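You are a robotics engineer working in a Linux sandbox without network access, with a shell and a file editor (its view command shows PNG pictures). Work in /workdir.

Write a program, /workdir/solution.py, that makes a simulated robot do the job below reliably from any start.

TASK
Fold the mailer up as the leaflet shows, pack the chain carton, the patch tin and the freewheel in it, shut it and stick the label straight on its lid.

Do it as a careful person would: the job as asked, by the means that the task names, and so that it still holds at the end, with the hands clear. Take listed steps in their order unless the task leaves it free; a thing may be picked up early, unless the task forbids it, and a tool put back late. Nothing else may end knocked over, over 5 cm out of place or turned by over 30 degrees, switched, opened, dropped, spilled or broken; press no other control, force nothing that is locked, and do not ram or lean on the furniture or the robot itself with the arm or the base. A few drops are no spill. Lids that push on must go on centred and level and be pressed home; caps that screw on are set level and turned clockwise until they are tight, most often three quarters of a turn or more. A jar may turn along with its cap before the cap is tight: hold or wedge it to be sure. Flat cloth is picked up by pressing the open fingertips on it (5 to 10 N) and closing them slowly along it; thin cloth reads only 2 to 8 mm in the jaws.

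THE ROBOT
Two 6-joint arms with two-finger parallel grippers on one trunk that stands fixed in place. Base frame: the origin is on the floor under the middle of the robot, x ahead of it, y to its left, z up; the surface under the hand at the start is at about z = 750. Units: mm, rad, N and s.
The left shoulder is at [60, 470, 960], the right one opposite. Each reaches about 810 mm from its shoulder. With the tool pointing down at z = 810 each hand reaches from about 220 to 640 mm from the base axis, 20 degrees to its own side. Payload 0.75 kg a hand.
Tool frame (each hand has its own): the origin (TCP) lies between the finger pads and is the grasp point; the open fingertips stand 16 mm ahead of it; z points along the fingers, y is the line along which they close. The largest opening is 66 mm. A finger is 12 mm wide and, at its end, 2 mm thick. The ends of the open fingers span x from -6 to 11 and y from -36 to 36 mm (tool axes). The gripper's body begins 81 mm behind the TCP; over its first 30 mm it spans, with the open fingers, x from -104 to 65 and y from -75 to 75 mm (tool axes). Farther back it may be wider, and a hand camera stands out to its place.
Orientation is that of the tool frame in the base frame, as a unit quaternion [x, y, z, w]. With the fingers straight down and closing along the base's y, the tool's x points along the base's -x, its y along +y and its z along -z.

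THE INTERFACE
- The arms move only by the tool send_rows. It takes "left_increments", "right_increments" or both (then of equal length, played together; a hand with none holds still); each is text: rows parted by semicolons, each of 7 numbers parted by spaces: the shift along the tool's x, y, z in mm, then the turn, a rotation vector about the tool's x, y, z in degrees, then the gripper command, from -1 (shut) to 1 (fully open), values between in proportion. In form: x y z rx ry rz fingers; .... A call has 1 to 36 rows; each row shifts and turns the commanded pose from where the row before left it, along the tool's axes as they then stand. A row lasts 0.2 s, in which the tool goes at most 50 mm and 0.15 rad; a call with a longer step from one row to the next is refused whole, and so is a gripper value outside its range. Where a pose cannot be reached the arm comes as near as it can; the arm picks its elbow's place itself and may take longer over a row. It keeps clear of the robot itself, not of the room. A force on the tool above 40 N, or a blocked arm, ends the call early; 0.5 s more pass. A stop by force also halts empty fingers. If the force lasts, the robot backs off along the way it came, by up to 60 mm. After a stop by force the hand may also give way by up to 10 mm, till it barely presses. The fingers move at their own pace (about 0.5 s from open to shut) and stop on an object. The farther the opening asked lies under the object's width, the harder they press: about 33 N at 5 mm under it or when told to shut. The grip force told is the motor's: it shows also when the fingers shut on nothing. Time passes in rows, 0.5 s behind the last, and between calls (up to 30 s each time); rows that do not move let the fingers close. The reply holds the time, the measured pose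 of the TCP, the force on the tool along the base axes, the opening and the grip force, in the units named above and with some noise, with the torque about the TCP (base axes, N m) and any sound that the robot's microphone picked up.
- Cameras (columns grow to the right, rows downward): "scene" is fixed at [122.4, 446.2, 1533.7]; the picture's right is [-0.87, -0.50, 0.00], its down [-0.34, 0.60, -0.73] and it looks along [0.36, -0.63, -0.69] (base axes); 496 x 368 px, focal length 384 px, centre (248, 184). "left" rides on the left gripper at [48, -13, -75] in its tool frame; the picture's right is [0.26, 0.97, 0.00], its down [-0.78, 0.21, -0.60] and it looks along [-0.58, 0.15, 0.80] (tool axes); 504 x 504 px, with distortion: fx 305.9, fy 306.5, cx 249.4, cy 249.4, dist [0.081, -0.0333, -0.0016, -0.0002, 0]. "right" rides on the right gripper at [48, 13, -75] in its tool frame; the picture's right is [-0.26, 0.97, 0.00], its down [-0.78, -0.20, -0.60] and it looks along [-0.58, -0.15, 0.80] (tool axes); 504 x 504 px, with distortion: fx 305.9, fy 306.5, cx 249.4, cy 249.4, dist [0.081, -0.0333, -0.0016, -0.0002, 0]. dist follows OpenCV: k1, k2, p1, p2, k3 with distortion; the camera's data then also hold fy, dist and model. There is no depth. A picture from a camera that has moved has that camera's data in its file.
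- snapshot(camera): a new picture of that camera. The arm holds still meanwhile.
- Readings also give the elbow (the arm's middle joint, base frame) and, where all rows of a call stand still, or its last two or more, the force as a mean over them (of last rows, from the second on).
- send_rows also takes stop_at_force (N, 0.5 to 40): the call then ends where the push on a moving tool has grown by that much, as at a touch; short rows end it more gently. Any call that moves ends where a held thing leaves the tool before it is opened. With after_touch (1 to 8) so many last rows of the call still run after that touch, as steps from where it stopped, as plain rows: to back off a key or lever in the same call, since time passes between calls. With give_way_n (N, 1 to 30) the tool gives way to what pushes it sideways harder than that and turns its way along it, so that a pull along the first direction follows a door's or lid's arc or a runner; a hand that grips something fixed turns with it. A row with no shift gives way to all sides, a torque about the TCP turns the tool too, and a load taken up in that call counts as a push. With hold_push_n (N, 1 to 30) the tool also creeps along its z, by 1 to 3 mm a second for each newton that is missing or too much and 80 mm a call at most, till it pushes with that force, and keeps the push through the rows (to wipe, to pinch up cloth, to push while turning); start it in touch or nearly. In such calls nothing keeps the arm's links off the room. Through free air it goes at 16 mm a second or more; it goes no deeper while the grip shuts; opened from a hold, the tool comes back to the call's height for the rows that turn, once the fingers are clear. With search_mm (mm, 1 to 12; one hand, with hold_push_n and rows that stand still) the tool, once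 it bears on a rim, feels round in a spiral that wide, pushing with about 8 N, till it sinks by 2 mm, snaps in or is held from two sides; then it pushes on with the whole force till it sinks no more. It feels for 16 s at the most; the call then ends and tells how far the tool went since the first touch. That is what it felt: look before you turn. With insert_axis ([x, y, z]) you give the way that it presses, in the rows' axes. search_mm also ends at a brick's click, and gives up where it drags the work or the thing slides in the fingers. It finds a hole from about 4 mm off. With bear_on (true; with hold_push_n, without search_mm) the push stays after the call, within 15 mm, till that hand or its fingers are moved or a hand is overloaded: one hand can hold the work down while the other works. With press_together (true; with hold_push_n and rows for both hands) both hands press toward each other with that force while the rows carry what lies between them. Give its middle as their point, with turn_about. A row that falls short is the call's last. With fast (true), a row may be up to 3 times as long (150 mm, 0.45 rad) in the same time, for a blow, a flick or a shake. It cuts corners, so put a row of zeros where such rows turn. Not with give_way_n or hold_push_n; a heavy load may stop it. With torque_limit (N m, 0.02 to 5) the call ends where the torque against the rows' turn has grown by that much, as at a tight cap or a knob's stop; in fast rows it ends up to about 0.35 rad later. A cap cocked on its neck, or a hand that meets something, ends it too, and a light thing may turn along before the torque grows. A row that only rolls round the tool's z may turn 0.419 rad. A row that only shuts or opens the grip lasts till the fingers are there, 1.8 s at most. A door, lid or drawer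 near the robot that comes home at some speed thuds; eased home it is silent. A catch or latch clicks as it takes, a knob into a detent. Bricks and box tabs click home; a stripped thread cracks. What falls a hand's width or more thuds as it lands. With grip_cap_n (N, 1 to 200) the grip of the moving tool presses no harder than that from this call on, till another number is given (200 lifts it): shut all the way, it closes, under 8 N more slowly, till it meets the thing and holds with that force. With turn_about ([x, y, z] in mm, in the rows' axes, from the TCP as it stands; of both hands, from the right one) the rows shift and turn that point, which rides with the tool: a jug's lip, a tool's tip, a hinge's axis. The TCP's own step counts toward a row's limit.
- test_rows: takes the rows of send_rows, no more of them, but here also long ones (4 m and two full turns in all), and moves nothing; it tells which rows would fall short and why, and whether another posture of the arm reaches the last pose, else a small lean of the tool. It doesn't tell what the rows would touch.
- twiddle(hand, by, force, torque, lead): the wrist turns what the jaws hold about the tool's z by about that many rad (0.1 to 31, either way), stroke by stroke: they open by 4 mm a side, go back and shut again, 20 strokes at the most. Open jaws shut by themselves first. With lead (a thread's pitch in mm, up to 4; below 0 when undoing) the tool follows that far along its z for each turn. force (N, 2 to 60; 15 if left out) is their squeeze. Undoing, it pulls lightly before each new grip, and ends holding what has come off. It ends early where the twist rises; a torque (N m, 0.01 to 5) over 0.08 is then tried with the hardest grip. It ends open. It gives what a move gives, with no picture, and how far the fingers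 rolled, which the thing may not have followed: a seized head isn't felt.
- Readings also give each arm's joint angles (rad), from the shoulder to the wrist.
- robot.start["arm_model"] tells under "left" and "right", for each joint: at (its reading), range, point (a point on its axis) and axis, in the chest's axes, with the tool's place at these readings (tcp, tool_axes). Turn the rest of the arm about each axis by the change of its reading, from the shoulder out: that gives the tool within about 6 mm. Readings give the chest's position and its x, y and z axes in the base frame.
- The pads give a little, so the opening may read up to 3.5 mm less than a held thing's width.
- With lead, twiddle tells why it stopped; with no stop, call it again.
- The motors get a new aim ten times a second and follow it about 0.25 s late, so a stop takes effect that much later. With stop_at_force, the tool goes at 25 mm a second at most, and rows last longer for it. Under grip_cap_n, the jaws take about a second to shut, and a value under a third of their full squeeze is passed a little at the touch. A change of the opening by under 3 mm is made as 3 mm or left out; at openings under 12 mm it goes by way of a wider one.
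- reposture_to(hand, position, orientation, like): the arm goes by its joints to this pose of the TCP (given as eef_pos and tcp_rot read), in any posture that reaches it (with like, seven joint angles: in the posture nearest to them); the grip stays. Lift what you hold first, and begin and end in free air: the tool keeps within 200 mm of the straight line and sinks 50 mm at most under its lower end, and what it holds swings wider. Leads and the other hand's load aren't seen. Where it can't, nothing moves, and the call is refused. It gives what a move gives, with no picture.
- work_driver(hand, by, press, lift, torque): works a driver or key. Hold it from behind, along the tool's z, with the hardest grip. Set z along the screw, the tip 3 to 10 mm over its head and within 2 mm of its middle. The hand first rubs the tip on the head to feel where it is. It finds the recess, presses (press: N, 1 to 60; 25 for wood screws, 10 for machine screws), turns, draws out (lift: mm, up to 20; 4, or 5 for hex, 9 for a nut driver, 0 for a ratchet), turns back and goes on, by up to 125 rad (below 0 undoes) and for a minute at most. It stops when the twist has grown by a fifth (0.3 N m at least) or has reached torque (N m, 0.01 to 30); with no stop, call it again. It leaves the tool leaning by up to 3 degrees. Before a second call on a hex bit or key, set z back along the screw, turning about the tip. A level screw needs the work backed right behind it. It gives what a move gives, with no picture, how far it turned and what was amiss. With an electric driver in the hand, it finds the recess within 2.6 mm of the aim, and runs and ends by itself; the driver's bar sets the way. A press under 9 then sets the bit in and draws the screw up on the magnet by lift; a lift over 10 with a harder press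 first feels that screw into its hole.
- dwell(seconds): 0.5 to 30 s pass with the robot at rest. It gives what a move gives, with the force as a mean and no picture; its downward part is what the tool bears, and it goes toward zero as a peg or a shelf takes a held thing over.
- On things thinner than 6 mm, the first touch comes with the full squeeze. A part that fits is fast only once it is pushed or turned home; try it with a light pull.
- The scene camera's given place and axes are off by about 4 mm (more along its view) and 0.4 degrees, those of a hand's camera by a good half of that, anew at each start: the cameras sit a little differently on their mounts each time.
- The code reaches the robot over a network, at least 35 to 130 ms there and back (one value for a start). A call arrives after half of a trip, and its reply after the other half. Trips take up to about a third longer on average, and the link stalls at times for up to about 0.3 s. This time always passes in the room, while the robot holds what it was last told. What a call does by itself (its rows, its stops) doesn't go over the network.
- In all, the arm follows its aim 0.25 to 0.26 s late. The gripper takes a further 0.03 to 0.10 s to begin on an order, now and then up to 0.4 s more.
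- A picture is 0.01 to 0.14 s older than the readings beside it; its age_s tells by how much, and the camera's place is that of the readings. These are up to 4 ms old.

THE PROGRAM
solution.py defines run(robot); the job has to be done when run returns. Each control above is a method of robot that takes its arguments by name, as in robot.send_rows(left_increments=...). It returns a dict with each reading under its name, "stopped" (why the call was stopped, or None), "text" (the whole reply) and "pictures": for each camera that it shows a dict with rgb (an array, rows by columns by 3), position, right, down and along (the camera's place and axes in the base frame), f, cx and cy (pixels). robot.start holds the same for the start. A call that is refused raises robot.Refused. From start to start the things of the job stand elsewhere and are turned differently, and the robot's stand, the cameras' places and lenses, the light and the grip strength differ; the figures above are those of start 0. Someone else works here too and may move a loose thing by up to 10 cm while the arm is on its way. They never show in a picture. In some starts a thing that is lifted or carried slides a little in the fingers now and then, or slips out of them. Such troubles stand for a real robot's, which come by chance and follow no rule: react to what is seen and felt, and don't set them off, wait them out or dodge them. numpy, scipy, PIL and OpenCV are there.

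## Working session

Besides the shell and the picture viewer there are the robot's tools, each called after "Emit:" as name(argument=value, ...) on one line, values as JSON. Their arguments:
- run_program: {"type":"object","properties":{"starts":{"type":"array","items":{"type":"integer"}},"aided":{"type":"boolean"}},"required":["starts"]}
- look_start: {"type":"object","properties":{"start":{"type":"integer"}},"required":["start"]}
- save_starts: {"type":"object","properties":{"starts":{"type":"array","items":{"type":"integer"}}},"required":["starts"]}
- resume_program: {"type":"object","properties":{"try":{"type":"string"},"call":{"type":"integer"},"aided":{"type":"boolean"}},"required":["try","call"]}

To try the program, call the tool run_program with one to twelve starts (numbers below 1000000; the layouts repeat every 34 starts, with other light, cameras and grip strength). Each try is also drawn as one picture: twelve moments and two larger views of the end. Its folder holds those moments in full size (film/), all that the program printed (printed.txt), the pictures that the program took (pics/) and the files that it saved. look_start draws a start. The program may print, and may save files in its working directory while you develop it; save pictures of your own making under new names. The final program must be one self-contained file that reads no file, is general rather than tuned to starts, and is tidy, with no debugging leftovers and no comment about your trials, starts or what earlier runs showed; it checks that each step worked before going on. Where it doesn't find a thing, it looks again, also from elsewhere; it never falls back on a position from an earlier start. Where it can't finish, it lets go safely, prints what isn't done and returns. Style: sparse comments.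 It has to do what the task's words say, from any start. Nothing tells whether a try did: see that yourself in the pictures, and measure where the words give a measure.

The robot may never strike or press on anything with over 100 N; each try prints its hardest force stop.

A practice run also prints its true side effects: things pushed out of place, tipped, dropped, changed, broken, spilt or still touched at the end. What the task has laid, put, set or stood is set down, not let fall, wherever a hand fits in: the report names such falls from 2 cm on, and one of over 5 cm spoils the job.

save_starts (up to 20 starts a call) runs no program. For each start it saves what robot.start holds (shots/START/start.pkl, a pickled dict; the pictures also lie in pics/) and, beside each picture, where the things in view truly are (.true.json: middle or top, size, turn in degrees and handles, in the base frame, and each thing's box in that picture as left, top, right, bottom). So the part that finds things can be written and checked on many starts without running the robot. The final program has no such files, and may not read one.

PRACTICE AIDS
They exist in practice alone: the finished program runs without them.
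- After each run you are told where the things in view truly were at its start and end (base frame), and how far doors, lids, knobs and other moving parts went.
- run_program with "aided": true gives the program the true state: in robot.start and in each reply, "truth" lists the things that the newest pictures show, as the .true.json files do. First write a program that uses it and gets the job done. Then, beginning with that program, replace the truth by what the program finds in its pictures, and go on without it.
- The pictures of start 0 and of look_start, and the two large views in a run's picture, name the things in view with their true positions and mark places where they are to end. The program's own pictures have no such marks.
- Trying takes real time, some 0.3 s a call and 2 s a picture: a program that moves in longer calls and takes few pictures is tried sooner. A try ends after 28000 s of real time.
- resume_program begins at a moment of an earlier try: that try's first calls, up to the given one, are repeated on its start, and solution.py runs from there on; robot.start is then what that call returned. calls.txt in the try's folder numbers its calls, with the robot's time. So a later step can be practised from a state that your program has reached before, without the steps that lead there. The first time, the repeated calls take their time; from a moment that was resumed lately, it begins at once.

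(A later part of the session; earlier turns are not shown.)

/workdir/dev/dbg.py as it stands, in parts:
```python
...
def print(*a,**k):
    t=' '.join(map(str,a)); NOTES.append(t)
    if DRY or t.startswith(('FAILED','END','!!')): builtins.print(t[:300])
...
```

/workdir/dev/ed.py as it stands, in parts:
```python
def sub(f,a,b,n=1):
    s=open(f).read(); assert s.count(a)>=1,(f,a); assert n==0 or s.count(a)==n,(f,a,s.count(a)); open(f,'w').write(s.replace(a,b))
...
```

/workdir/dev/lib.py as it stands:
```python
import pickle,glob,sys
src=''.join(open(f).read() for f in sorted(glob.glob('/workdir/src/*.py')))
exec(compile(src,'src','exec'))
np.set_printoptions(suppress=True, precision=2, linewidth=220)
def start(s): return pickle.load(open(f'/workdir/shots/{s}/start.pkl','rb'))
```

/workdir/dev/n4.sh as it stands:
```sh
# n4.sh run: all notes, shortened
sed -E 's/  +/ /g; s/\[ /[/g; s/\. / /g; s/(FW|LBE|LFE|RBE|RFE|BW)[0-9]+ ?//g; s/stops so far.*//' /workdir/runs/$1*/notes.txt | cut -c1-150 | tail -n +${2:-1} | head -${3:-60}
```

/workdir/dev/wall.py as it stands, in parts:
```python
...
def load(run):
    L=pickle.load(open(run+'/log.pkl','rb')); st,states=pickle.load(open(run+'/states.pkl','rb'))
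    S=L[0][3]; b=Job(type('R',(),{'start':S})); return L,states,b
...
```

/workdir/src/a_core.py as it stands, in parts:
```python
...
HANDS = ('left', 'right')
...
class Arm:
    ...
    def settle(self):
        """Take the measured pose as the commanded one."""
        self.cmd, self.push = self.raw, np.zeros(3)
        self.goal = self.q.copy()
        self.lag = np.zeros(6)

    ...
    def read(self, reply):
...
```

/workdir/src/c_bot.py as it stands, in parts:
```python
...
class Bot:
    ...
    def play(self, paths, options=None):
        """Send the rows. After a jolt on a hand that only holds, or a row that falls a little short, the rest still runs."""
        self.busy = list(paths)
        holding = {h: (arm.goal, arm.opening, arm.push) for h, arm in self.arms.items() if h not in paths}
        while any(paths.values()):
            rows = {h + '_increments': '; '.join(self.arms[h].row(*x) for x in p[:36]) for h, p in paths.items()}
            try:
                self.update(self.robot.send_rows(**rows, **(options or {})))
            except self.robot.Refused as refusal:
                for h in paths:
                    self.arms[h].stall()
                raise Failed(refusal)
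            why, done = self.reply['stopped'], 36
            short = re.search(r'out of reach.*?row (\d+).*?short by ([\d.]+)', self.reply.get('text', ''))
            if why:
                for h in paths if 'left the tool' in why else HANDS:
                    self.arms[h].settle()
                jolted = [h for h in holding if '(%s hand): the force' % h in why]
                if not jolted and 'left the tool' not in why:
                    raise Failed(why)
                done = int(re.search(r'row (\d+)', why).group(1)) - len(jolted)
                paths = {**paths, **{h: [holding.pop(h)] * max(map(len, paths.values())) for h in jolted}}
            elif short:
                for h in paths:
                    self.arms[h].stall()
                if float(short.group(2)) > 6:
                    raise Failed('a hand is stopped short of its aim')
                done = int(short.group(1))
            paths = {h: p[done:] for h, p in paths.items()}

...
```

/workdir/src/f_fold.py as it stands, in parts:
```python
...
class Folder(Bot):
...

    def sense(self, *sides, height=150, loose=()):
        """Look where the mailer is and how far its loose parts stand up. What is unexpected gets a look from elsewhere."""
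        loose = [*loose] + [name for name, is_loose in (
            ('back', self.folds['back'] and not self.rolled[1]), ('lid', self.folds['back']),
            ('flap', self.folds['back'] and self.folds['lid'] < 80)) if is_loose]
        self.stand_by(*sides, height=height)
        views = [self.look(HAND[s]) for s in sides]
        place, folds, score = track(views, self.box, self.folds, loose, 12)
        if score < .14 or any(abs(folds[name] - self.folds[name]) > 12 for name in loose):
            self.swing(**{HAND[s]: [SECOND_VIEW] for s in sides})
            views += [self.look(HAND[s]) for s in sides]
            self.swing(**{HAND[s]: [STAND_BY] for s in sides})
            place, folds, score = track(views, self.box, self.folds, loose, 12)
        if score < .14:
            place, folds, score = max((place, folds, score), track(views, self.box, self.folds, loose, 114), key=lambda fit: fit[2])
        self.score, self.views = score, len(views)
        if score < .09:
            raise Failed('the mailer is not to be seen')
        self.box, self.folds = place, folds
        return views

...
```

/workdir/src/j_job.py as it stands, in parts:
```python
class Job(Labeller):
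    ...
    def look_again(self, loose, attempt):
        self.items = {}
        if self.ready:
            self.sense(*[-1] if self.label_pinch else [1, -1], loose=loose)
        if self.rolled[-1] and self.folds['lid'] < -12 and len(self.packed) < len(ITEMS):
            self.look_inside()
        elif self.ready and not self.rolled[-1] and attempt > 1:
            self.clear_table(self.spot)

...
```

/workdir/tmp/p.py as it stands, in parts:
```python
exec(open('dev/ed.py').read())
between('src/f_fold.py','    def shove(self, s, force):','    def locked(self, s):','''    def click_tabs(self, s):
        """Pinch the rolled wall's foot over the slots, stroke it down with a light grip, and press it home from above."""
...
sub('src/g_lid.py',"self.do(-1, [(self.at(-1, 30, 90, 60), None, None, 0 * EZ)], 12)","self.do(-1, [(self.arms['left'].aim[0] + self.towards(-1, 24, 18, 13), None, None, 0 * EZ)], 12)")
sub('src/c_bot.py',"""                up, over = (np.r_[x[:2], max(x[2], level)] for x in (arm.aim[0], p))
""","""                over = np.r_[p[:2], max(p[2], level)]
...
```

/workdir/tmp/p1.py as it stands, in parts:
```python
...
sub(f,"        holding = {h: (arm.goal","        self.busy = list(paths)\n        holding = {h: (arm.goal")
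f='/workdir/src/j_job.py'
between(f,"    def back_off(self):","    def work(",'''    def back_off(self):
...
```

```bash
cd /workdir; cat dev/calls.py; python dev/calls.py 110_start130 430 441 | cut -c1-420; for r in runs/110_* runs/107_*; do echo $r; grep -E " tuck " $r/notes.txt | head -3 | sed -E 's/  +/ /g; s/(FW|LBE|LFE|RBE|RFE|BW|LIW|LLW|LOW|LWT|RIW|RLW|RWT)[0-9]+ ?//g' | cut -c1-130; done
```

```text
# calls.py run a b : readings of calls a..b in the blank's frame
import sys,glob,pickle
exec(open('/workdir/dev/lib.py').read())
run=glob.glob('/workdir/runs/'+sys.argv[1]+'*')[0]; L=pickle.load(open(run+'/log.pkl','rb')); np.set_printoptions(suppress=True,precision=1,linewidth=200)
for n,name,k,r in L:
    if int(sys.argv[2])<=n<=int(sys.argv[3]) and 'left_eef_pos' in r:
        m=[t for t in r.get('truth',[]) if t['name']=='mailer']; pl=Place(*m[0]['centre'][:2],np.radians(m[0]['yaw'])) if m else pl
        o='%d %s %s'%(n,name,[int(x) for x in (*pl.xyt[:2],np.degrees(pl.xyt[2]))])
        for h in HANDS:
            if h+'_increments' in k:
                R=Rot.from_quat(r[h+'_tcp_rot']).as_matrix()
                o+=' %s%d %s F%s w%.0f'%(h[0],k[h+'_increments'].count(';')+1,pl.local(r[h+'_eef_pos']+R@TIP),np.array(r[h+'_force'])@pl.R,r[h+'_gripper_width'])
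        print(o,r.get('stopped') and r['stopped'][:30] or '')
430 send_rows [347, -34, -90] r14 [ -2.7 -30.1 160.3] F[-2.8  1.9  3.8] w66 
431 send_rows [345, -34, -90] r10 [ -4.6 -17.4 111.1] F[-9.1  3.7 11.7] w52 
432 send_rows [346, -35, -91] l6 [-72.2 -34.  117. ] F[-0.3  0.5 -0.3] w9 stopped in row 2 (right hand):
433 send_rows [346, -34, -91] l4 [-96.2 -36.  116. ] F[ 4.4  4.8 -6.6] w9 
434 send_rows [346, -34, -91] l3 [-159.9  -38.3  116.5] F[ 2.8  5.4 -8.2] w9 
435 send_rows [346, -34, -91] l15 [-132.7   83.6   52. ] F[-0.2 -0.6  3. ] w0 
436 send_rows [346, -34, -91] l6 [-16.4  86.6  50.7] F[-11.4 -14.6   1.1] w0 
437 send_rows [346, -34, -91] l5 [-12.2  64.6  49.5] F[11.5 15.9 -3.5] w0 
438 send_rows [346, -34, -90] r7 [ -8.9  -8.5 119.5] F[-9.5  0.8 -0.2] w37 
439 send_rows [346, -34, -90] r10 [-13.2 -14.5  99.4] F[-3.5 -1.3  6.5] w37 
440 send_rows [346, -34, -90] r7 [ -7.6 -36.4  87.2] F[ 7.9 -3.   2.1] w60 
441 send_rows [346, -34, -90] r9 [ -7.6 -41.   67.4] F[ 3.5 -0.8 10.2] w60 
runs/110_start122
453 tuck r [-12.3 -17.5 110.5] e[-0.3 1.2 5.6] F[-11 2 1] w38 [359 -36 751 y-93 t0] L49 TF122 
454 tuck r [-12.6 -24.8 86.3] e[-0.6 2.4 5.1] F[-2 -2 6] w38 [359 -36 751 y-93 t0] L62 TF124 
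455 tuck r [-11. -44.1 78.9] e[1. 2.8 1.8] F[ 8 -2 3] w60 [358 -36 751 y-93 t0] L75 TF101 
runs/110_start123
441 tuck r [-13.5 -17. 109.8] e[-1.5 1.6 4.9] F[-13 2 1] w38 [359 -25 751 y-88 t0] L50 TF120 
442 tuck r [-12.7 -23.9 84.8] e[-0.7 3.3 3.6] F[ 1 -3 7] w38 [359 -25 751 y-88 t0] L64 TF123 
443 tuck r [-11.4 -43.3 78.7] e[0.6 3.6 1.7] F[11 -4 2] w60 [357 -26 751 y-87 t0] L75 TF101 
runs/110_start124
490 tuck r [-12.3 -18.5 109.6] e[-0.3 0.1 4.7] F[-9 1 2] w38 [354 -25 751 y-91 t0] L50 TF121 
491 tuck r [-12.3 -25.2 85.2] e[-0.3 2.1 4. ] F[-2 -3 6] w39 [354 -25 751 y-91 t0] L63 TF124 
492 tuck r [-11.9 -43.2 77.9] e[0.1 3.7 0.9] F[ 9 -3 2] w61 [352 -25 751 y-91 t0] L75 TF101 
runs/110_start125
445 tuck r [-13.3 -13.5 117.6] e[-1.3 5.1 12.7] F[-10 1 1] w38 [353 -22 751 y-90 t0] L41 TF121 
446 tuck r [-14.5 -20.8 92.8] e[-2.5 6.5 11.7] F[-1 -1 6] w38 [353 -22 751 y-90 t0] L57 TF127 
447 tuck r [-14.2 -39.9 86.3] e[-2.2 7. 9.3] F[ 9 -4 3] w60 [352 -22 751 y-90 t0] L68 TF71 
runs/110_start126
429 tuck r [-13.7 -20.2 110.4] e[-1.7 -1.5 5.5] F[-10 -2 3] w38 [369 -26 751 y-93 t0] L51 TF116 
430 tuck r [-13.9 -30.6 82.5] e[-1.9 -3.4 1.3] F[ 0 -5 5] w38 [369 -26 751 y-93 t0] L70 TF116 
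431 tuck r [-12.7 -42.8 78.2] e[-0.7 4.1 1.2] F[10 -2 3] w61 [369 -26 751 y-92 t0] L75 TF101 
runs/110_start127
491 tuck r [-12.6 -17.3 110.6] e[-0.7 1.3 5.7] F[-10 1 1] w38 [365 -25 751 y-92 t0] L49 TF120 
492 tuck r [-13.3 -24.6 85.3] e[-1.3 2.7 4.2] F[-2 -2 6] w38 [365 -25 751 y-92 t0] L63 TF124 
493 tuck r [-11.9 -42.4 78.3] e[0.1 4.5 1.3] F[10 -3 2] w60 [364 -26 751 y-92 t0] L75 TF101 
runs/110_start128
475 tuck r [-14.9 -18. 115.8] e[-2.9 0.6 10.9] F[-11 1 1] w38 [349 -26 751 y-89 t0] L46 TF115 
476 tuck r [-15.5 -24.8 93. ] e[-3.5 2.4 11.9] F[-3 -2 5] w38 [349 -26 751 y-89 t0] L58 TF122 
477 tuck r [-14.7 -42.9 86. ] e[-2.7 4. 9. ] F[10 -3 2] w61 [349 -26 751 y-89 t0] L69 TF104 
runs/110_start129
454 tuck r [-13.1 -16.2 108.3] e[-1.1 2.4 3.4] F[-5 0 -1] w38 [360 -28 751 y-92 t0] L47 TF122 stops so far: 1, the hardest at 40 N
455 tuck r [-12.7 -23.4 84.8] e[-0.7 3.8 3.6] F[ 0 -1 6] w37 [360 -28 751 y-92 t0] L63 TF125 stops so far: 1, the hardest at 40 N
456 tuck r [-12.4 -42.5 77.9] e[-0.4 4.4 0.8] F[11 -4 4] w60 [359 -28 751 y-91 t0] L75 TF101 stops so far: 1, the hardest at 40 N
runs/110_start130
438 tuck r [-14.4 -15.3 116.4] e[-2.4 3.3 11.5] F[-9 1 0] w37 [346 -34 751 y-90 t0] L44 TF122 
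439 tuck r [-15.8 -22.8 93. ] e[-3.8 4.5 11.8] F[-4 -1 6] w37 [346 -34 751 y-90 t0] L58 TF127 
440 tuck r [-14.8 -41.9 85.9] e[-2.8 5. 8.9] F[ 8 -3 2] w60 [346 -34 751 y-90 t0] L69 TF71 
runs/110_start131
456 tuck r [-16.7 -18.2 115.1] e[-4.7 0.4 10.2] F[-10 1 1] w38 [354 -22 751 y-90 t0] L47 TF114 
457 tuck r [-17.5 -26.2 91.7] e[-5.5 1. 10.5] F[-4 -2 6] w38 [354 -22 751 y-90 t0] L60 TF119 
458 tuck r [-16.3 -43.1 84.7] e[-4.3 3.8 7.6] F[11 -4 2] w60 [354 -23 751 y-90 t0] L71 TF103 
runs/110_start142
runs/110_start154
451 tuck r [-12.8 -20.9 110.4] e[-0.8 -2.3 5.5] F[-10 0 3] w38 [376 -28 751 y-92 t0] L51 TF115 
452 tuck r [-13. -30. 82.2] e[-1. -2.8 1.1] F[-3 -4 5] w38 [376 -27 751 y-92 t0] L70 TF115 
453 tuck r [ -9.7 -43.6 76.6] e[ 2.3 3.2 -0.4] F[10 -4 3] w60 [375 -28 751 y-91 t0] L77 TF100 
runs/107_start102
runs/107_start108
runs/107_start112
457 tuck r [-14.3 -18.9 111.4] e[-2.3 -0.2 6.5] F[-9 -1 2] w38 [363 -32 751 y-93 t0] L50 TF116 
458 tuck r [-15.1 -29. 83.2] e[-3.1 -1.8 2. ] F[-1 -6 5] w38 [363 -32 751 y-93 t0] L69 TF116 
459 tuck r [-12.7 -40.1 79.7] e[-0.7 6.8 2.7] F[10 -3 3] w60 [362 -33 751 y-93 t0] L74 TF102 
runs/107_start113
431 tuck r [-12.4 -15.7 110.5] e[-0.4 2.9 5.6] F[-11 1 1] w38 [357 -30 751 y-94 t0] L49 TF123 
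432 tuck r [-13.4 -23.1 87.9] e[-1.4 4.1 6.8] F[-1 -2 5] w38 [357 -30 751 y-94 t0] L62 TF124 
433 tuck r [-12.3 -41.1 81.4] e[-0.3 5.8 4.4] F[10 -3 3] w61 [357 -30 751 y-94 t0] L73 TF102 
runs/107_start114
439 tuck r [-14.4 -18.4 118.6] e[-2.4 0.3 13.8] F[-8 0 2] w39 [344 -25 751 y-86 t0] L44 TF116 
440 tuck r [-16.9 -29.4 93. ] e[-4.9 -2.2 11.9] F[-1 -6 6] w39 [346 -23 751 y-86 t0] L63 TF116 
441 tuck r [-14.4 -40.8 88.2] e[-2.4 6.1 11.2] F[ 8 -3 4] w60 [345 -24 751 y-86 t0] L68 TF104 
runs/107_start115
runs/107_start116
runs/107_start117
422 tuck r [-13.1 -17.4 119.1] e[-1.1 1.2 14.2] F[-8 -2 3] w38 [368 -33 751 y-94 t0] L44 TF116 
423 tuck r [-14.8 -29.1 89.8] e[-2.8 -1.9 8.6] F[ 0 -6 5] w38 [369 -32 751 y-94 t0] L64 TF116 
424 tuck r [-12. -41.9 86.4] e[-0. 5. 9.4] F[11 -3 4] w60 [369 -32 751 y-94 t0] L70 TF103 
runs/107_start118
431 tuck r [-12.4 -15.1 116.7] e[-0.4 3.5 11.8] F[-11 3 2] w38 [362 -24 751 y-91 t0] L46 TF121 
432 tuck r [-13.1 -22.3 92.6] e[-1.1 4.9 11.5] F[-1 -2 6] w38 [362 -24 751 y-91 t0] L58 TF125 
433 tuck r [-12.3 -41.4 85. ] e[-0.3 5.5 8. ] F[10 -4 3] w60 [361 -24 751 y-91 t0] L70 TF103 
runs/107_start119
runs/107_start120
491 tuck r [-13.2 -20.9 108.1] e[-1.2 -2.3 3.2] F[-12 1 2] w39 [377 -32 751 y-94 t0] L52 TF116 
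492 tuck r [-13. -29.3 81.6] e[-1. -2.1 0.4] F[-4 -5 4] w38 [377 -32 751 y-94 t0] L69 TF116 
493 tuck r [ -9.5 -42.8 76. ] e[ 2.5 4.1 -1. ] F[11 -4 2] w61 [377 -33 751 y-94 t0] L78 TF100 
runs/107_start121
```

```bash
cd /workdir; cat > dev/jolt.py <<'E'
import sys,glob,pickle,re
for run in sorted(glob.glob('/workdir/runs/110_*')+glob.glob('/workdir/runs/107_*')):
    N=open(run+'/notes.txt').read().split('\n')
    a=[int(l.split()[0]) for l in N if ' astride ' in l]; t=[l for l in N if ' tuck ' in l]
    if not a or not t: continue
    L=pickle.load(open(run+'/log.pkl','rb')); tn=int(t[0].split()[0])
    print(run[-12:],re.search(r'e\[.*?\]',t[0]).group(0),[(n,r['stopped'][:150]) for n,name,k,r in L if a[0]-3<=n<=tn and r.get('stopped')])
E
python dev/jolt.py; python - <<'E'
import pickle
L=pickle.load(open('/workdir/runs/110_start130/log.pkl','rb'))
for n,name,k,r in L:
    if 431<=n<=434 or n==438:
        print(n,k); print('   ',r['right_eef_pos'],r['right_force'],r['right_joint angles']); print('   ',[l for l in r['text'].split('\n') if not l.startswith(('left','right','chest'))])
E
```

```text
107_start112 e[-2.3 -0.2  6.5] []
107_start113 e[-0.4  2.9  5.6] [(430, 'stopped in row 2 (right hand): the held thing left the tool; the commanded pose is now the measured one')]
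107_start114 e[-2.4  0.3 13.8] [(433, 'stopped in row 1 (right hand): the held thing left the tool; the commanded pose is now the measured one')]
107_start117 e[-1.1  1.2 14.2] [(416, 'stopped in row 2 (right hand): the held thing left the tool; the commanded pose is now the measured one')]
107_start118 e[-0.4  3.5 11.8] [(425, 'stopped in row 1 (right hand): the held thing left the tool; the commanded pose is now the measured one')]
107_start120 e[-1.2 -2.3  3.2] []
110_start122 e[-0.3  1.2  5.6] []
110_start123 e[-1.5  1.6  4.9] []
110_start124 e[-0.3  0.1  4.7] []
110_start125 e[-1.3  5.1 12.7] [(439, 'stopped in row 1 (right hand): the held thing left the tool; the commanded pose is now the measured one')]
110_start126 e[-1.7 -1.5  5.5] []
110_start127 e[-0.7  1.3  5.7] []
110_start128 e[-2.9  0.6 10.9] [(474, 'stopped in row 5 (right hand): the held thing left the tool; the commanded pose is now the measured one')]
110_start129 e[-1.1  2.4  3.4] []
110_start130 e[-2.4  3.3 11.5] [(432, 'stopped in row 2 (right hand): the held thing left the tool; the commanded pose is now the measured one')]
110_start131 e[-4.7  0.4 10.2] [(455, 'stopped in row 5 (right hand): the held thing left the tool; the commanded pose is now the measured one')]
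110_start154 e[-0.8 -2.3  5.5] []
431 {'right_increments': '-0.857 -1.958 6.800 -0.267 -0.161 0.347 1.000; 0.251 -0.821 7.311 -0.014 0.013 0.089 1.000; -0.214 -0.079 7.169 -0.010 -0.003 -0.008 1.000; -0.353 0.141 7.126 -0.008 -0.007 -0.036 1.000; -0.353 0.142 7.126 -0.009 -0.008 -0.035 1.000; -0.353 0.142 7.126 -0.009 -0.007 -0.034 1.000; -0.353 0.142 7.126 -0.009 -0.008 -0.034 1.000; -0.000 -0.000 0.000 -0.000 -0.000 0.000 0.552; -0.000 -0.000 0.000 -0.000 -0.000 0.000 0.552; -0.000 -0.000 0.000 -0.000 -0.000 0.000 0.552'}
    [324.8, -23.9, 876.6] [3.7, 9.1, 11.7] [1.1, 0.635, 0.0, 1.248, -0.178, 1.23, -0.454]
    ['clock: 1111.6']
432 {'left_increments': '0.000 0.000 0.000 -0.000 -0.000 -0.000 -0.727; 0.000 0.000 0.000 -0.000 -0.000 -0.000 -0.727; 0.000 0.000 0.000 -0.000 -0.000 -0.000 -0.727; -9.877 -5.590 -10.226 0.242 -0.527 0.757 -0.727; -0.115 0.055 -8.339 -0.030 0.012 0.004 -0.727; -0.121 0.054 -8.335 -0.030 0.012 0.003 -0.727'}
    [324.7, -24.1, 875.5] [0.8, 1.2, 0.9] [1.1, 0.635, 0.0, 1.253, -0.18, 1.227, -0.45]
    ['clock: 1112.8', 'stopped in row 2 (right hand): the held thing left the tool; the commanded pose is now the measured one']
433 {'left_increments': '-6.283 -5.948 -0.792 0.291 -0.436 -0.008 -0.727; -0.458 0.812 -9.116 -0.078 0.026 0.346 -0.727; -0.115 0.056 -8.339 -0.031 0.012 0.003 -0.727; -0.121 0.054 -8.335 -0.030 0.012 0.003 -0.727'}
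    [324.5, -23.9, 875.6] [-0.2, 1.3, 1.6] [1.101, 0.635, 0.0, 1.253, -0.18, 1.227, -0.45]
    ['clock: 1114.2']
434 {'left_increments': '-0.352 0.125 -21.650 -0.077 0.029 0.006 -0.727; -0.402 0.114 -21.615 -0.073 0.026 0.001 -0.727; -0.453 0.105 -21.580 -0.069 0.023 -0.002 -0.727'}
    [324.4, -23.9, 875.6] [1.5, 0.7, 1.0] [1.101, 0.635, 0.0, 1.253, -0.18, 1.225, -0.45]
    ['clock: 1115.3']
438 {'right_increments': '-2.074 -6.312 -19.528 5.277 -2.002 0.375 0.461; 0.856 -3.459 1.825 4.134 0.062 0.189 0.369; -0.501 -0.447 1.662 4.455 -0.023 0.089 0.260; -0.546 -0.519 1.460 4.544 -0.031 0.106 0.146; -0.000 0.000 -0.000 -0.000 0.001 0.000 0.146; -0.000 0.000 -0.000 -0.000 -0.000 0.000 0.146; -0.000 0.000 -0.000 -0.000 -0.000 0.000 0.146'}
    [330.1, -20.2, 883.6] [0.8, 9.5, -0.2] [1.194, 0.569, 0.0, 1.41, -0.515, 1.054, -0.182]
    ['clock: 1124.2']
```

```bash
cd /workdir; cat dev/ed.py; python - <<'E'
exec(open('dev/ed.py').read())
sub('src/c_bot.py',"""                for h in paths if 'left the tool' in why else HANDS:
                    self.arms[h].settle()
                jolted = [h for h in holding if '(%s hand): the force' % h in why]
""","""                jolted = [h for h in holding if re.search(r'%s hand\\): the (force|held)' % h, why)]
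                for h in [*paths, *jolted] if 'left the tool' in why else HANDS:
                    self.arms[h].settle()
""")
E
grep -n "jolted" src/c_bot.py; sh dev/n4.sh 110_start130 1 400 | tail -18; cat dev/snap.py
```

```text
def sub(f,a,b,n=1):
    s=open(f).read(); assert s.count(a)>=1,(f,a); assert n==0 or s.count(a)==n,(f,a,s.count(a)); open(f,'w').write(s.replace(a,b))
def between(f,a,b,new):
    s=open(f).read(); i=s.index(a); j=s.index(b,i) if b else len(s); open(f,'w').write(s[:i]+new+s[j:])
184:                jolted = [h for h in holding if re.search(r'%s hand\): the (force|held)' % h, why)]
185:                for h in [*paths, *jolted] if 'left the tool' in why else HANDS:
187:                if not jolted and 'left the tool' not in why:
189:                done = int(re.search(r'row (\d+)', why).group(1)) - len(jolted)
190:                paths = {**paths, **{h: [holding.pop(h)] * max(map(len, paths.values())) for h in jolted}}
437 free l [-9.2 61 46.8] e[2.8 -3 -0.2] F[12 16 -4] w0 [346 -34 751 y-91 t0] LIW88 LLW96 LOW90 LWT92 L49 RIW92 RLW88 RWT87 TF99 
438 tuck r [-14.4 -15.3 116.4] e[-2.4 3.3 11.5] F[-9 1 0] w37 [346 -34 751 y-90 t0] LIW88 LLW96 LOW90 LWT92 L44 RIW92 RLW88 RWT87 TF122 
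439 tuck r [-15.8 -22.8 93 ] e[-3.8 4.5 11.8] F[-4 -1 6] w37 [346 -34 751 y-90 t0] LIW88 LLW96 LOW90 LWT92 L58 RIW92 RLW88 RWT87 TF127 
440 tuck r [-14.8 -41.9 85.9] e[-2.8 5 8.9] F[8 -3 2] w60 [346 -34 751 y-90 t0] LIW88 LLW96 LOW90 LWT92 L69 RIW92 RLW89 RWT87 TF71 
441 shut r [-14.7 -46.5 66.1] e[-2.7 2.3 4.8] F[3 -1 10] w60 [346 -34 751 y-90 t0] LIW88 LLW96 LOW90 LWT92 L86 RLW89 RWT87 TF55 
452 == t1148 v4 s0.17 err [-1 -1.5 -0.8] FLAP+22 LT-5 LW-6 | [346 -34 751 y-90 t0] LLW96 LOW90 LWT92 L59 RLW88 ROW90 RWT87 TF67 
!! 452 shut (): the lid has sprung back
459 == t1157 v2 s0.23 err [-1.5 -2 -1 ] FLAP+18 LT-5 LW-6 | [346 -34 751 y-90 t0] LLW96 LOW90 LWT92 L59 RLW88 ROW90 RWT87 TF67 
462 pinch r [67.2 -58.8 84.3] e[1.2 -0.4 -3.8] F[4 -4 4] w0 [344 -29 751 y-93 t0] LLW96 LOW90 LWT92 L55 RLW88 ROW90 RWT87 TF67 
!! 462 shut (): the card is not between the fingers
469 == t1176 v2 s0.23 err [-0.5 -2 -1 ] FLAP+22 LT-5 LW-7 | [345 -28 751 y-92 t0] LLW96 LOW90 LWT92 L56 RIW92 RLW88 ROW90 RWT87 TF67 
472 pinch r [66.3 -56.5 91.4] e[0.3 -1.5 -1.3] F[3 -3 5] w0 [345 -22 751 y-95 t0] LLW96 LOW90 LWT92 L54 RIW92 RLW88 ROW90 RWT87 TF71 
!! 472 shut (): the card is not between the fingers
479 == t1196 v2 s0.23 err [0 -2 -0.3] FLAP+17 LT-5 LW-8 | [346 -22 751 y-95 t0] LLW96 LOW90 LWT92 L55 RIW92 RLW88 ROW90 RWT87 TF71 
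482 pinch r [66.6 -55.5 96.5] e[0.6 -0.5 -0.8] F[4 -3 6] w0 [348 -17 751 y-96 t0] LLW95 LOW90 LWT92 L54 RIW92 RLW88 ROW90 RWT87 TF71 
!! 482 shut (): the card is not between the fingers
FAILED 482 the card is not between the fingers ['close', 'work', 'shut']
END 482 1206.2 [348 -17 751 y-96 t0] LLW95 LOW90 LWT92 L54 RIW92 RLW88 ROW90 RWT87 TF71
# snap.py scale run:call ... : snapshots (the first at or after that call) side by side
import sys,glob,pickle,cv2,numpy as np
k=float(sys.argv[1]); ims=[]; C={}
for a in sys.argv[2:]:
    r,c=a.split(':')[:2]; r=glob.glob('/workdir/runs/'+r)[0]
    if r not in C: C[r]=pickle.load(open(r+'/log.pkl','rb'))
    n,_,kw,rep=next(x for x in C[r] if x[0]>=int(c) and x[1]=='snapshot'); im=rep['pictures'][kw['camera']]['rgb'][...,::-1]
    im=np.pad(im,((0,504-im.shape[0]),(0,504-im.shape[1]),(0,0))); im=(255*(im/255.)**.75).astype(np.uint8); ims.append(im); print(n,kw['camera'],end='; ')
c=min(len(ims),3 if len(ims)!=4 else 2)
while len(ims)%c: ims.append(ims[0]*0)
im=np.vstack([np.hstack(ims[i:i+c]) for i in range(0,len(ims),c)])
cv2.imwrite('/workdir/tmp/m.png',cv2.resize(im,None,fx=k,fy=k,interpolation=cv2.INTER_CUBIC if k>1 else cv2.INTER_AREA))
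```

```bash
cd /workdir; python dev/snap.py 1.0 110_start130:445 110_start130:447 110_start130:449 110_start130:450 110_start130:457 110_start130:459; python dev/calls.py 110_start130 459 463
```

```text
446 right; 447 left; 449 right; 450 left; 457 right; 459 scene; 460 send_rows [346, -34, -90] r16 [151.3 -64.   93.7] F[ 0.7 -3.8  5.7] w40 
461 send_rows [346, -34, -90] r4 [ 88.1 -65.5  94.9] F[ 2.7 -3.8  5.1] w40 
462 send_rows [344, -29, -93] r8 [ 71.1 -60.1  92.4] F[ 3.7 -3.7  4. ] w0 
463 send_rows [345, -28, -92] r8 [126.4 -54.4  92.5] F[-2.6  3.4  1.8] w18 
```

View /workdir/tmp/m.png

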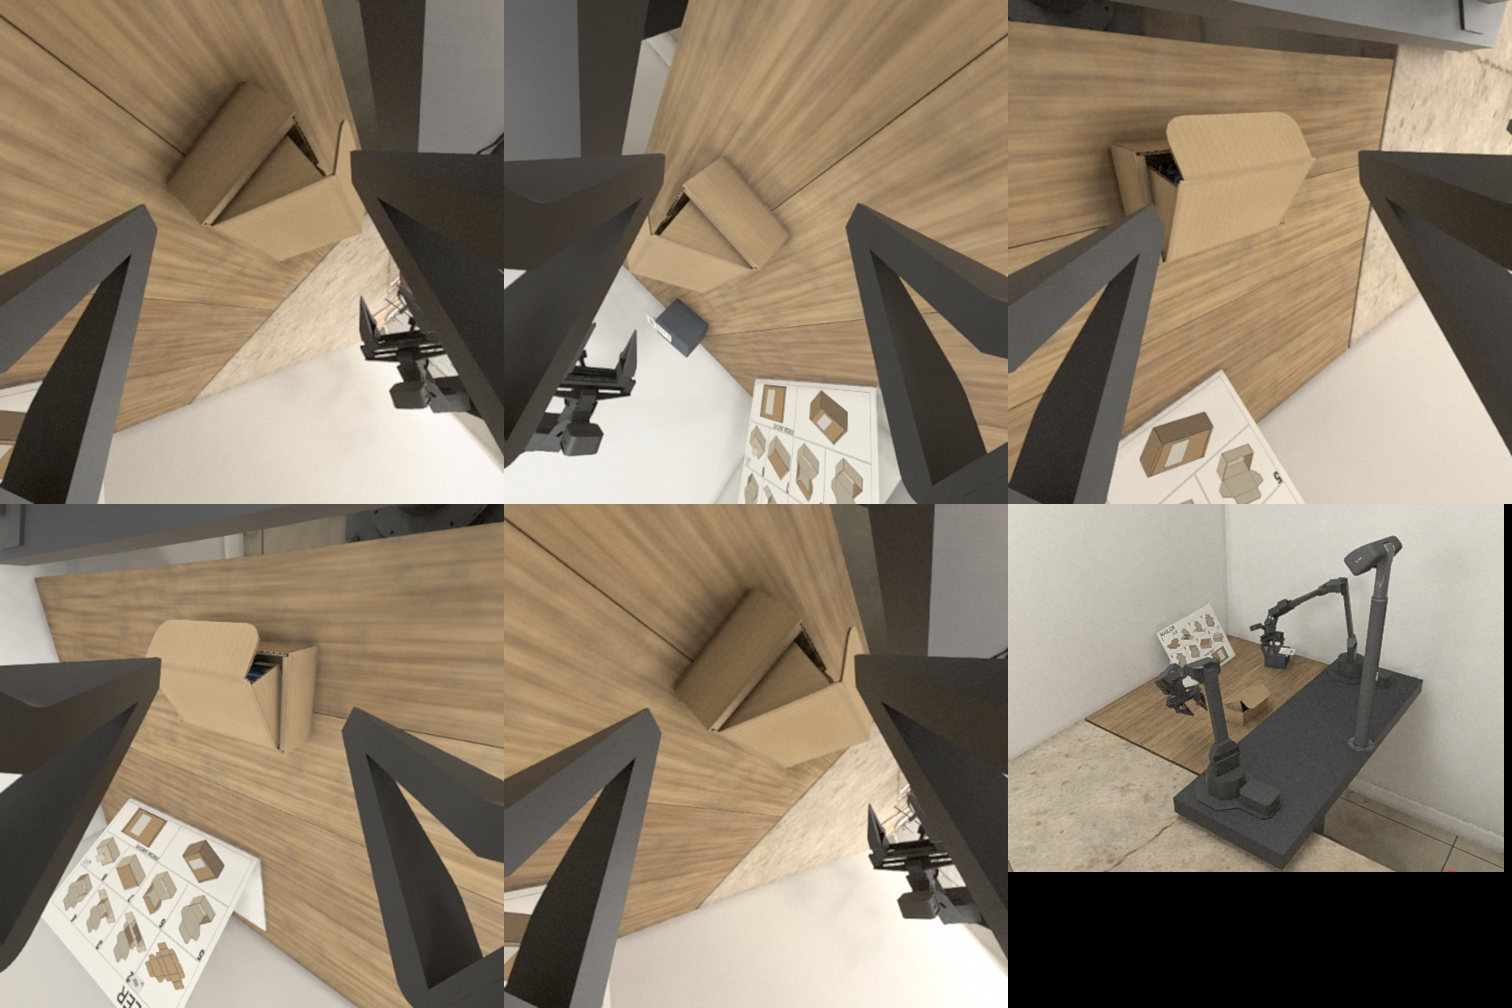

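```bash
cd /workdir; python - <<'E'
exec(open('dev/ed.py').read())
sub('src/f_fold.py',"def sense(self, *sides, height=150, loose=()):","def sense(self, *sides, height=150, loose=(), doubt=False):")
sub('src/f_fold.py',"if score < .14 or any(abs(folds[name]","if doubt or score < .14 or any(abs(folds[name]")
sub('src/j_job.py',"[1, -1], loose=loose)","[1, -1], loose=loose, doubt=True)")
E
sh dev/n4.sh 110_start125 1 600 | tail -22;  python dev/calls.py 110_start125 536 548; echo; sh dev/n4.sh 110_start126 1 600 | tail -18; for r in runs/110_* runs/107_*; do grep -E " (out|laid) " $r/notes.txt | sed -E 's/  +/ /g; s/(FW|LBE|LFE|RBE|RFE|BW|LIW|LLW|LOW|LWT|RIW|RLW|RWT)[0-9]+ ?//g' | cut -c1-110 | tail -1; done
```

```text
503 == t1325 v1 s0.28 err [0 -2 0.3] LW-8 RT-5 RI+6 | [356 -15 751 y-91 t0] LIW92 LLW98 LOW90 LWT87 L38 RIW88 RLW87 RWT92 TF78 
504 guide l [-66.1 -43.9 106.8] e[0 1 -0.7] F[-5 -3 4] w2 [357 -16 751 y-91 t0] LIW92 LLW98 LOW90 LWT87 L49 RLW88 RWT92 TF98 
506 astride r [-10.7 -23.2 109.3] e[1.3 2.8 -0.8] F[-4 2 5] w51 [356 -17 751 y-91 t0] LIW92 LLW98 LOW90 LWT87 L49 RIW88 RLW88 RWT92 TF98 
508 free l [-153.4 -46.2 106.1] e[2.8 -1.3 -1.4] F[3 2 -7] w10 [357 -18 751 y-92 t0] LIW92 LLW98 LOW90 LWT87 L51 RIW88 RLW88 RWT92 TF94 
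511 free l [-10.9 64.5 47.7] e[1.1 0.5 0.7] F[8 11 -4] w0 [357 -18 751 y-92 t0] LIW92 LLW98 LOW90 LWT87 L52 RIW88 RLW88 RWT92 TF93 
512 tuck r [-12.2 -20.3 108.7] e[-0.2 -1.7 3.8] F[-11 1 1] w38 [357 -18 751 y-92 t0] LIW92 LLW98 LOW90 LWT87 L53 RIW88 RLW88 RWT92 TF116 
513 tuck r [-13.8 -29 82.2] e[-1.8 -1.8 1 ] F[-3 -5 5] w38 [358 -17 751 y-92 t0] LIW92 LLW98 LOW90 LWT87 L71 RLW89 RWT92 TF116 
514 tuck r [-11.1 -44.3 77.2] e[0.9 2.5 0.2] F[11 -3 3] w60 [357 -17 751 y-92 t0] LIW92 LLW98 LOW90 LWT87 L77 RLW89 RWT92 TF100 
515 shut r [-10.2 -47.5 59.3] e[1.8 1.3 -2.1] F[-2 2 15] w60 [357 -17 751 y-92 t0] LIW92 LLW98 LOW90 LWT87 L91 RLW89 RWT92 TF88 
522 == t1368 v2 s0.21 err [-1 -3.5 -0.3] LW-8 RT-5 RI+6 | [357 -17 751 y-92 t0] LIW92 LLW98 LOW90 LWT87 L91 RIW88 RLW89 ROW90 RWT92 TF88 
525 grip (np.float64(13.93967315772446), Pinch(along=-33, across=0, slant=0), 35) r [398 97.7 317.5] e[1.5 0.2 -1.2] F[-2 7 3] w66 [357 -17 751 y-92 t
527 close 1.66 [-1.4 -0.3 1 ] r [474.1 179.4 95.9] e[-0.1 -1.2 -4.1] F[-1 2 5] w30 [357 -17 751 y-92 t0] LLW98 LOW90 LWT87 L91 RIW88 RWT92 
529 pinch r [464.7 216.8 84.6] e[-1.7 4.4 7.6] F[2 -12 13] w0 [357 -17 751 y-92 t0] LLW98 LOW90 LWT87 L91 RIW88 RWT92 
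533 == t1395 v1 s0.16 err [-2 -3 -1.3] LW-8 RT-5 RI+6 | [357 -17 751 y-92 t0] LLW98 LOW90 LWT87 L91 RIW88 RWT92 
537 held 1.75 5 r [21.9 -32.9 144.3] e[1.9 -0.9 -5.7] F[1 1 2] w0 [357 -17 751 y-92 t0] LIW92 LLW98 LOW90 LWT87 L91 RIW88 ROW90 RWT92 TF88 
540 laid r [18.4 -27.7 74.1] e[0.7 3.8 5.3] F[-1 -1 8] w0 [357 -17 751 y-92 t0] LIW92 LLW98 LOW90 LWT87 L91 RIW88 ROW90 RWT92 TF88 
543 out r [28.8 -44 75.1] e[11.1 27.5 -5.6] F[-16 23 -17] w12 [357 -17 751 y-92 t0] LIW92 LLW98 LOW90 LWT87 L91 RIW88 ROW90 RWT92 TF88 
!! 545 stick_label (): stopped in row 4 (right hand): the force on the tool passed its limit at 40 N (the readings are from after the stop) (hand on t
552 == t1449 v2 s0.23 err [-1 -2.5 -0.5] LW-8 RT-5 RI+6 | [356 -17 751 y-92 t0] LIW92 LLW98 LOW90 LWT87 L91 RIW88 RLW89 ROW90 RWT92 
562 == t1491 v2 s0.22 err [-1 -2 -0.3] LW-8 RT-5 RI+6 | [357 -20 751 y-92 t0] LIW92 LLW98 LOW90 LWT87 L92 RIW88 RLW89 ROW90 RWT91 TF88 
564 label 1.39 [1.4 0.7 0 ] -4.0 l [-276.9 -21.2 156.5] e[-0.6 -1.6 -2.3] F[1 4 -4] w66 [357 -20 751 y-92 t0] LIW92 LLW98 LOW90 LWT87 L92 RIW88 RLW89 
END 564 1493.8 [357 -20 751 y-92 t0] LIW92 LLW98 LOW90 LWT87 L92 RIW88 RLW89 ROW90 RWT91 TF88

425 free l [-158.7 -45.6 109.8] e[1 0.6 -0.3] F[3 6 -8] w10 [368 -27 751 y-93 t0] LIW90 LLW98 LOW90 LWT90 L49 RLW88 RWT86 TF96 
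428 free l [-9.6 62.5 44.6] e[2.4 -1.5 -2.4] F[14 18 -4] w0 [368 -27 751 y-93 t0] LIW90 LLW98 LOW90 LWT90 L50 RLW88 RWT86 TF95 
429 tuck r [-13.7 -20.2 110.4] e[-1.7 -1.5 5.5] F[-10 -2 3] w38 [369 -26 751 y-93 t0] LIW90 LLW98 LOW90 LWT90 L51 RIW93 RLW88 TF116 
430 tuck r [-13.9 -30.6 82.5] e[-1.9 -3.4 1.3] F[0 -5 5] w38 [369 -26 751 y-93 t0] LIW90 LLW98 LOW90 LWT90 L70 RLW89 RWT86 TF116 
431 tuck r [-12.7 -42.8 78.2] e[-0.7 4.1 1.2] F[10 -2 3] w61 [369 -26 751 y-92 t0] LIW90 LLW98 LOW90 LWT90 L75 RLW89 RWT86 TF101 
432 shut r [-10.5 -47.6 58.5] e[1.5 1.3 -2.9] F[-7 4 12] w61 [368 -26 751 y-92 t0] LIW90 LLW98 LOW90 LWT90 L91 RLW89 TF88 
439 == t1147 v2 s0.20 err [1.5 -2 -0.3] LW-9 | [368 -26 751 y-92 t0] LIW90 LLW98 LOW90 LWT90 L91 RIW93 RLW89 ROW90 RWT86 
442 grip (np.float64(28.333333333333336), Pinch(along=-33, across=0, slant=-30), 35) r [392.5 88.8 305.7] e[-0.6 0.2 -2.6] F[-2 9 3] w66 [368 -26 751 
445 close 1.45 [-0.8 0.5 0 ] r [455.8 -23.5 95.4] e[-0.1 -1 -1.5] F[-1 2 6] w30 [368 -26 751 y-92 t0] LLW98 LOW90 LWT90 L91 RIW93 RWT86 
447 pinch r [466.8 13.3 80.9] e[-0.1 2.8 3.9] F[1 -15 19] w2 [368 -26 751 y-92 t0] LLW98 LOW90 LWT90 L91 RIW93 RWT86 
451 == t1181 v1 s0.17 err [0.5 -3 -0.8] LW-9 | [368 -26 751 y-92 t0] LLW98 LOW90 LWT90 L91 RIW93 RWT86 
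454 held 1.73 4 r [21.9 -29.7 146.4] e[1.9 2.3 -3.6] F[8 -1 2] w0 [368 -26 751 y-92 t0] LIW90 LLW98 LOW90 LWT90 L91 RIW93 ROW90 RWT86 TF88 
457 laid r [17.5 -27.4 72.9] e[-1.4 3.4 4.2] F[16 -1 8] w0 [368 -26 751 y-92 t0] LIW90 LLW98 LOW90 LWT90 L91 RIW93 ROW90 RWT86 TF88 
!! 461 stick_label (): a hand is stopped short of its aim
468 == t1224 v2 s0.20 err [4 5 1.] LW-9 | [368 -26 751 y-92 t0] LIW90 LLW98 LOW90 LWT90 L92 RIW93 RLW89 ROW90 RWT86 
478 == t1265 v2 s0.21 err [1 -1.5 0.5] LW-9 | [373 -23 751 y-91 t0] LIW90 LLW98 LOW90 LWT90 L92 RIW93 RLW89 ROW90 RWT86 TF88 
480 label 1.33 [2.3 -2.9 0 ] -2.0 l [-277 -26.8 162.3] e[-0.5 -1.2 -0.7] F[4 9 -2] w66 [373 -23 751 y-91 t0] LIW90 LLW98 LOW90 LWT90 L92 RIW93 RLW89 R
END 480 1267.6 [373 -23 751 y-91 t0] LIW90 LLW98 LOW90 LWT90 L92 RIW93 RLW89 ROW90 RWT86 TF88
499 out r [ 18.5 -70.6 81.6] e[1. 2. 0.8] F[-7 3 -7] w12 [358 -36 751 y-93 t0] L91 ROW90 TF88 
487 out r [ 21.6 -63.9 78.7] e[ 4.7 7.7 -2. ] F[-11 11 -9] w12 [374 -37 751 y-89 t0] L91 ROW90 TF88 
536 out r [ 24.9 -65.8 80. ] e[ 3.8 6.5 -0.8] F[-9 7 -8] w12 [370 -40 751 y-89 t0] L92 ROW90 TF88 
543 out r [ 28.8 -44. 75.1] e[11.1 27.5 -5.6] F[-16 23 -17] w12 [357 -17 751 y-92 t0] L91 ROW90 TF88 
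457 laid r [ 17.5 -27.4 72.9] e[-1.4 3.4 4.2] F[16 -1 8] w0 [368 -26 751 y-92 t0] L91 ROW90 TF88 
537 out r [ 19.6 -70.5 78.7] e[ 0.7 0.5 -2. ] F[-7 3 -6] w12 [382 -37 751 y-89 t0] L91 ROW90 TF88 
521 out r [ 21.9 -68.4 80.1] e[ 2.9 3.8 -0.7] F[-7 4 -6] w12 [376 -41 751 y-89 t0] L91 ROW90 TF88 
500 out r [ 19.9 -67.9 79.4] e[ 1.5 1.3 -1.2] F[-10 3 -6] w12 [378 -40 751 y-91 t0] L91 ROW90 TF88 stops so fa
502 out r [ 21.9 -68.9 80.4] e[ 1.1 4.9 -0.5] F[-14 7 -9] w12 [375 -39 751 y-87 t0] L91 ROW90 TF88 
482 out r [ 18.5 -69.8 79.9] e[-0.5 1.7 -0.9] F[-15 3 -6] w12 [374 -28 751 y-91 t0] L91 ROW90 TF88 
503 out r [ 20.9 -69.3 78.2] e[ 0.7 -0.7 -2.3] F[-7 3 -4] w12 [379 -41 751 y-89 t0] L91 ROW90 TF88 
477 out r [ 23.6 -68.3 79.2] e[ 1.7 2. -1.4] F[-9 2 -5] w12 [378 -44 751 y-90 t0] L91 ROW90 TF88 
485 out r [ 24.9 -67.1 77.8] e[ 1.9 2.1 -2.8] F[-10 5 -6] w12 [344 -24 751 y-86 t0] L91 ROW90 TF88 
450 laid r [ 17.2 -28.9 76. ] e[-2. 4.1 7.2] F[ 5 -1 11] w0 [368 -33 751 y-94 t0] L91 ROW90 TF88 
462 out r [ 28.8 -52.2 76.5] e[ 6.9 18. -4.2] F[-15 17 -13] w12 [361 -24 751 y-91 t0] L91 ROW90 TF88 
FAILED 534 the label is out of reach ['label', 'work', 'stick_label']Traceback (most recent call last):
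  File "/workdir/dev/calls.py", line 7, in <module>
    m=[t for t in r.get('truth',[]) if t['name']=='mailer']; pl=Place(*m[0]['centre'][:2],np.radians(m[0]['yaw'])) if m else pl
                                                                                                                             ^^
NameError: name 'pl' is not defined
```

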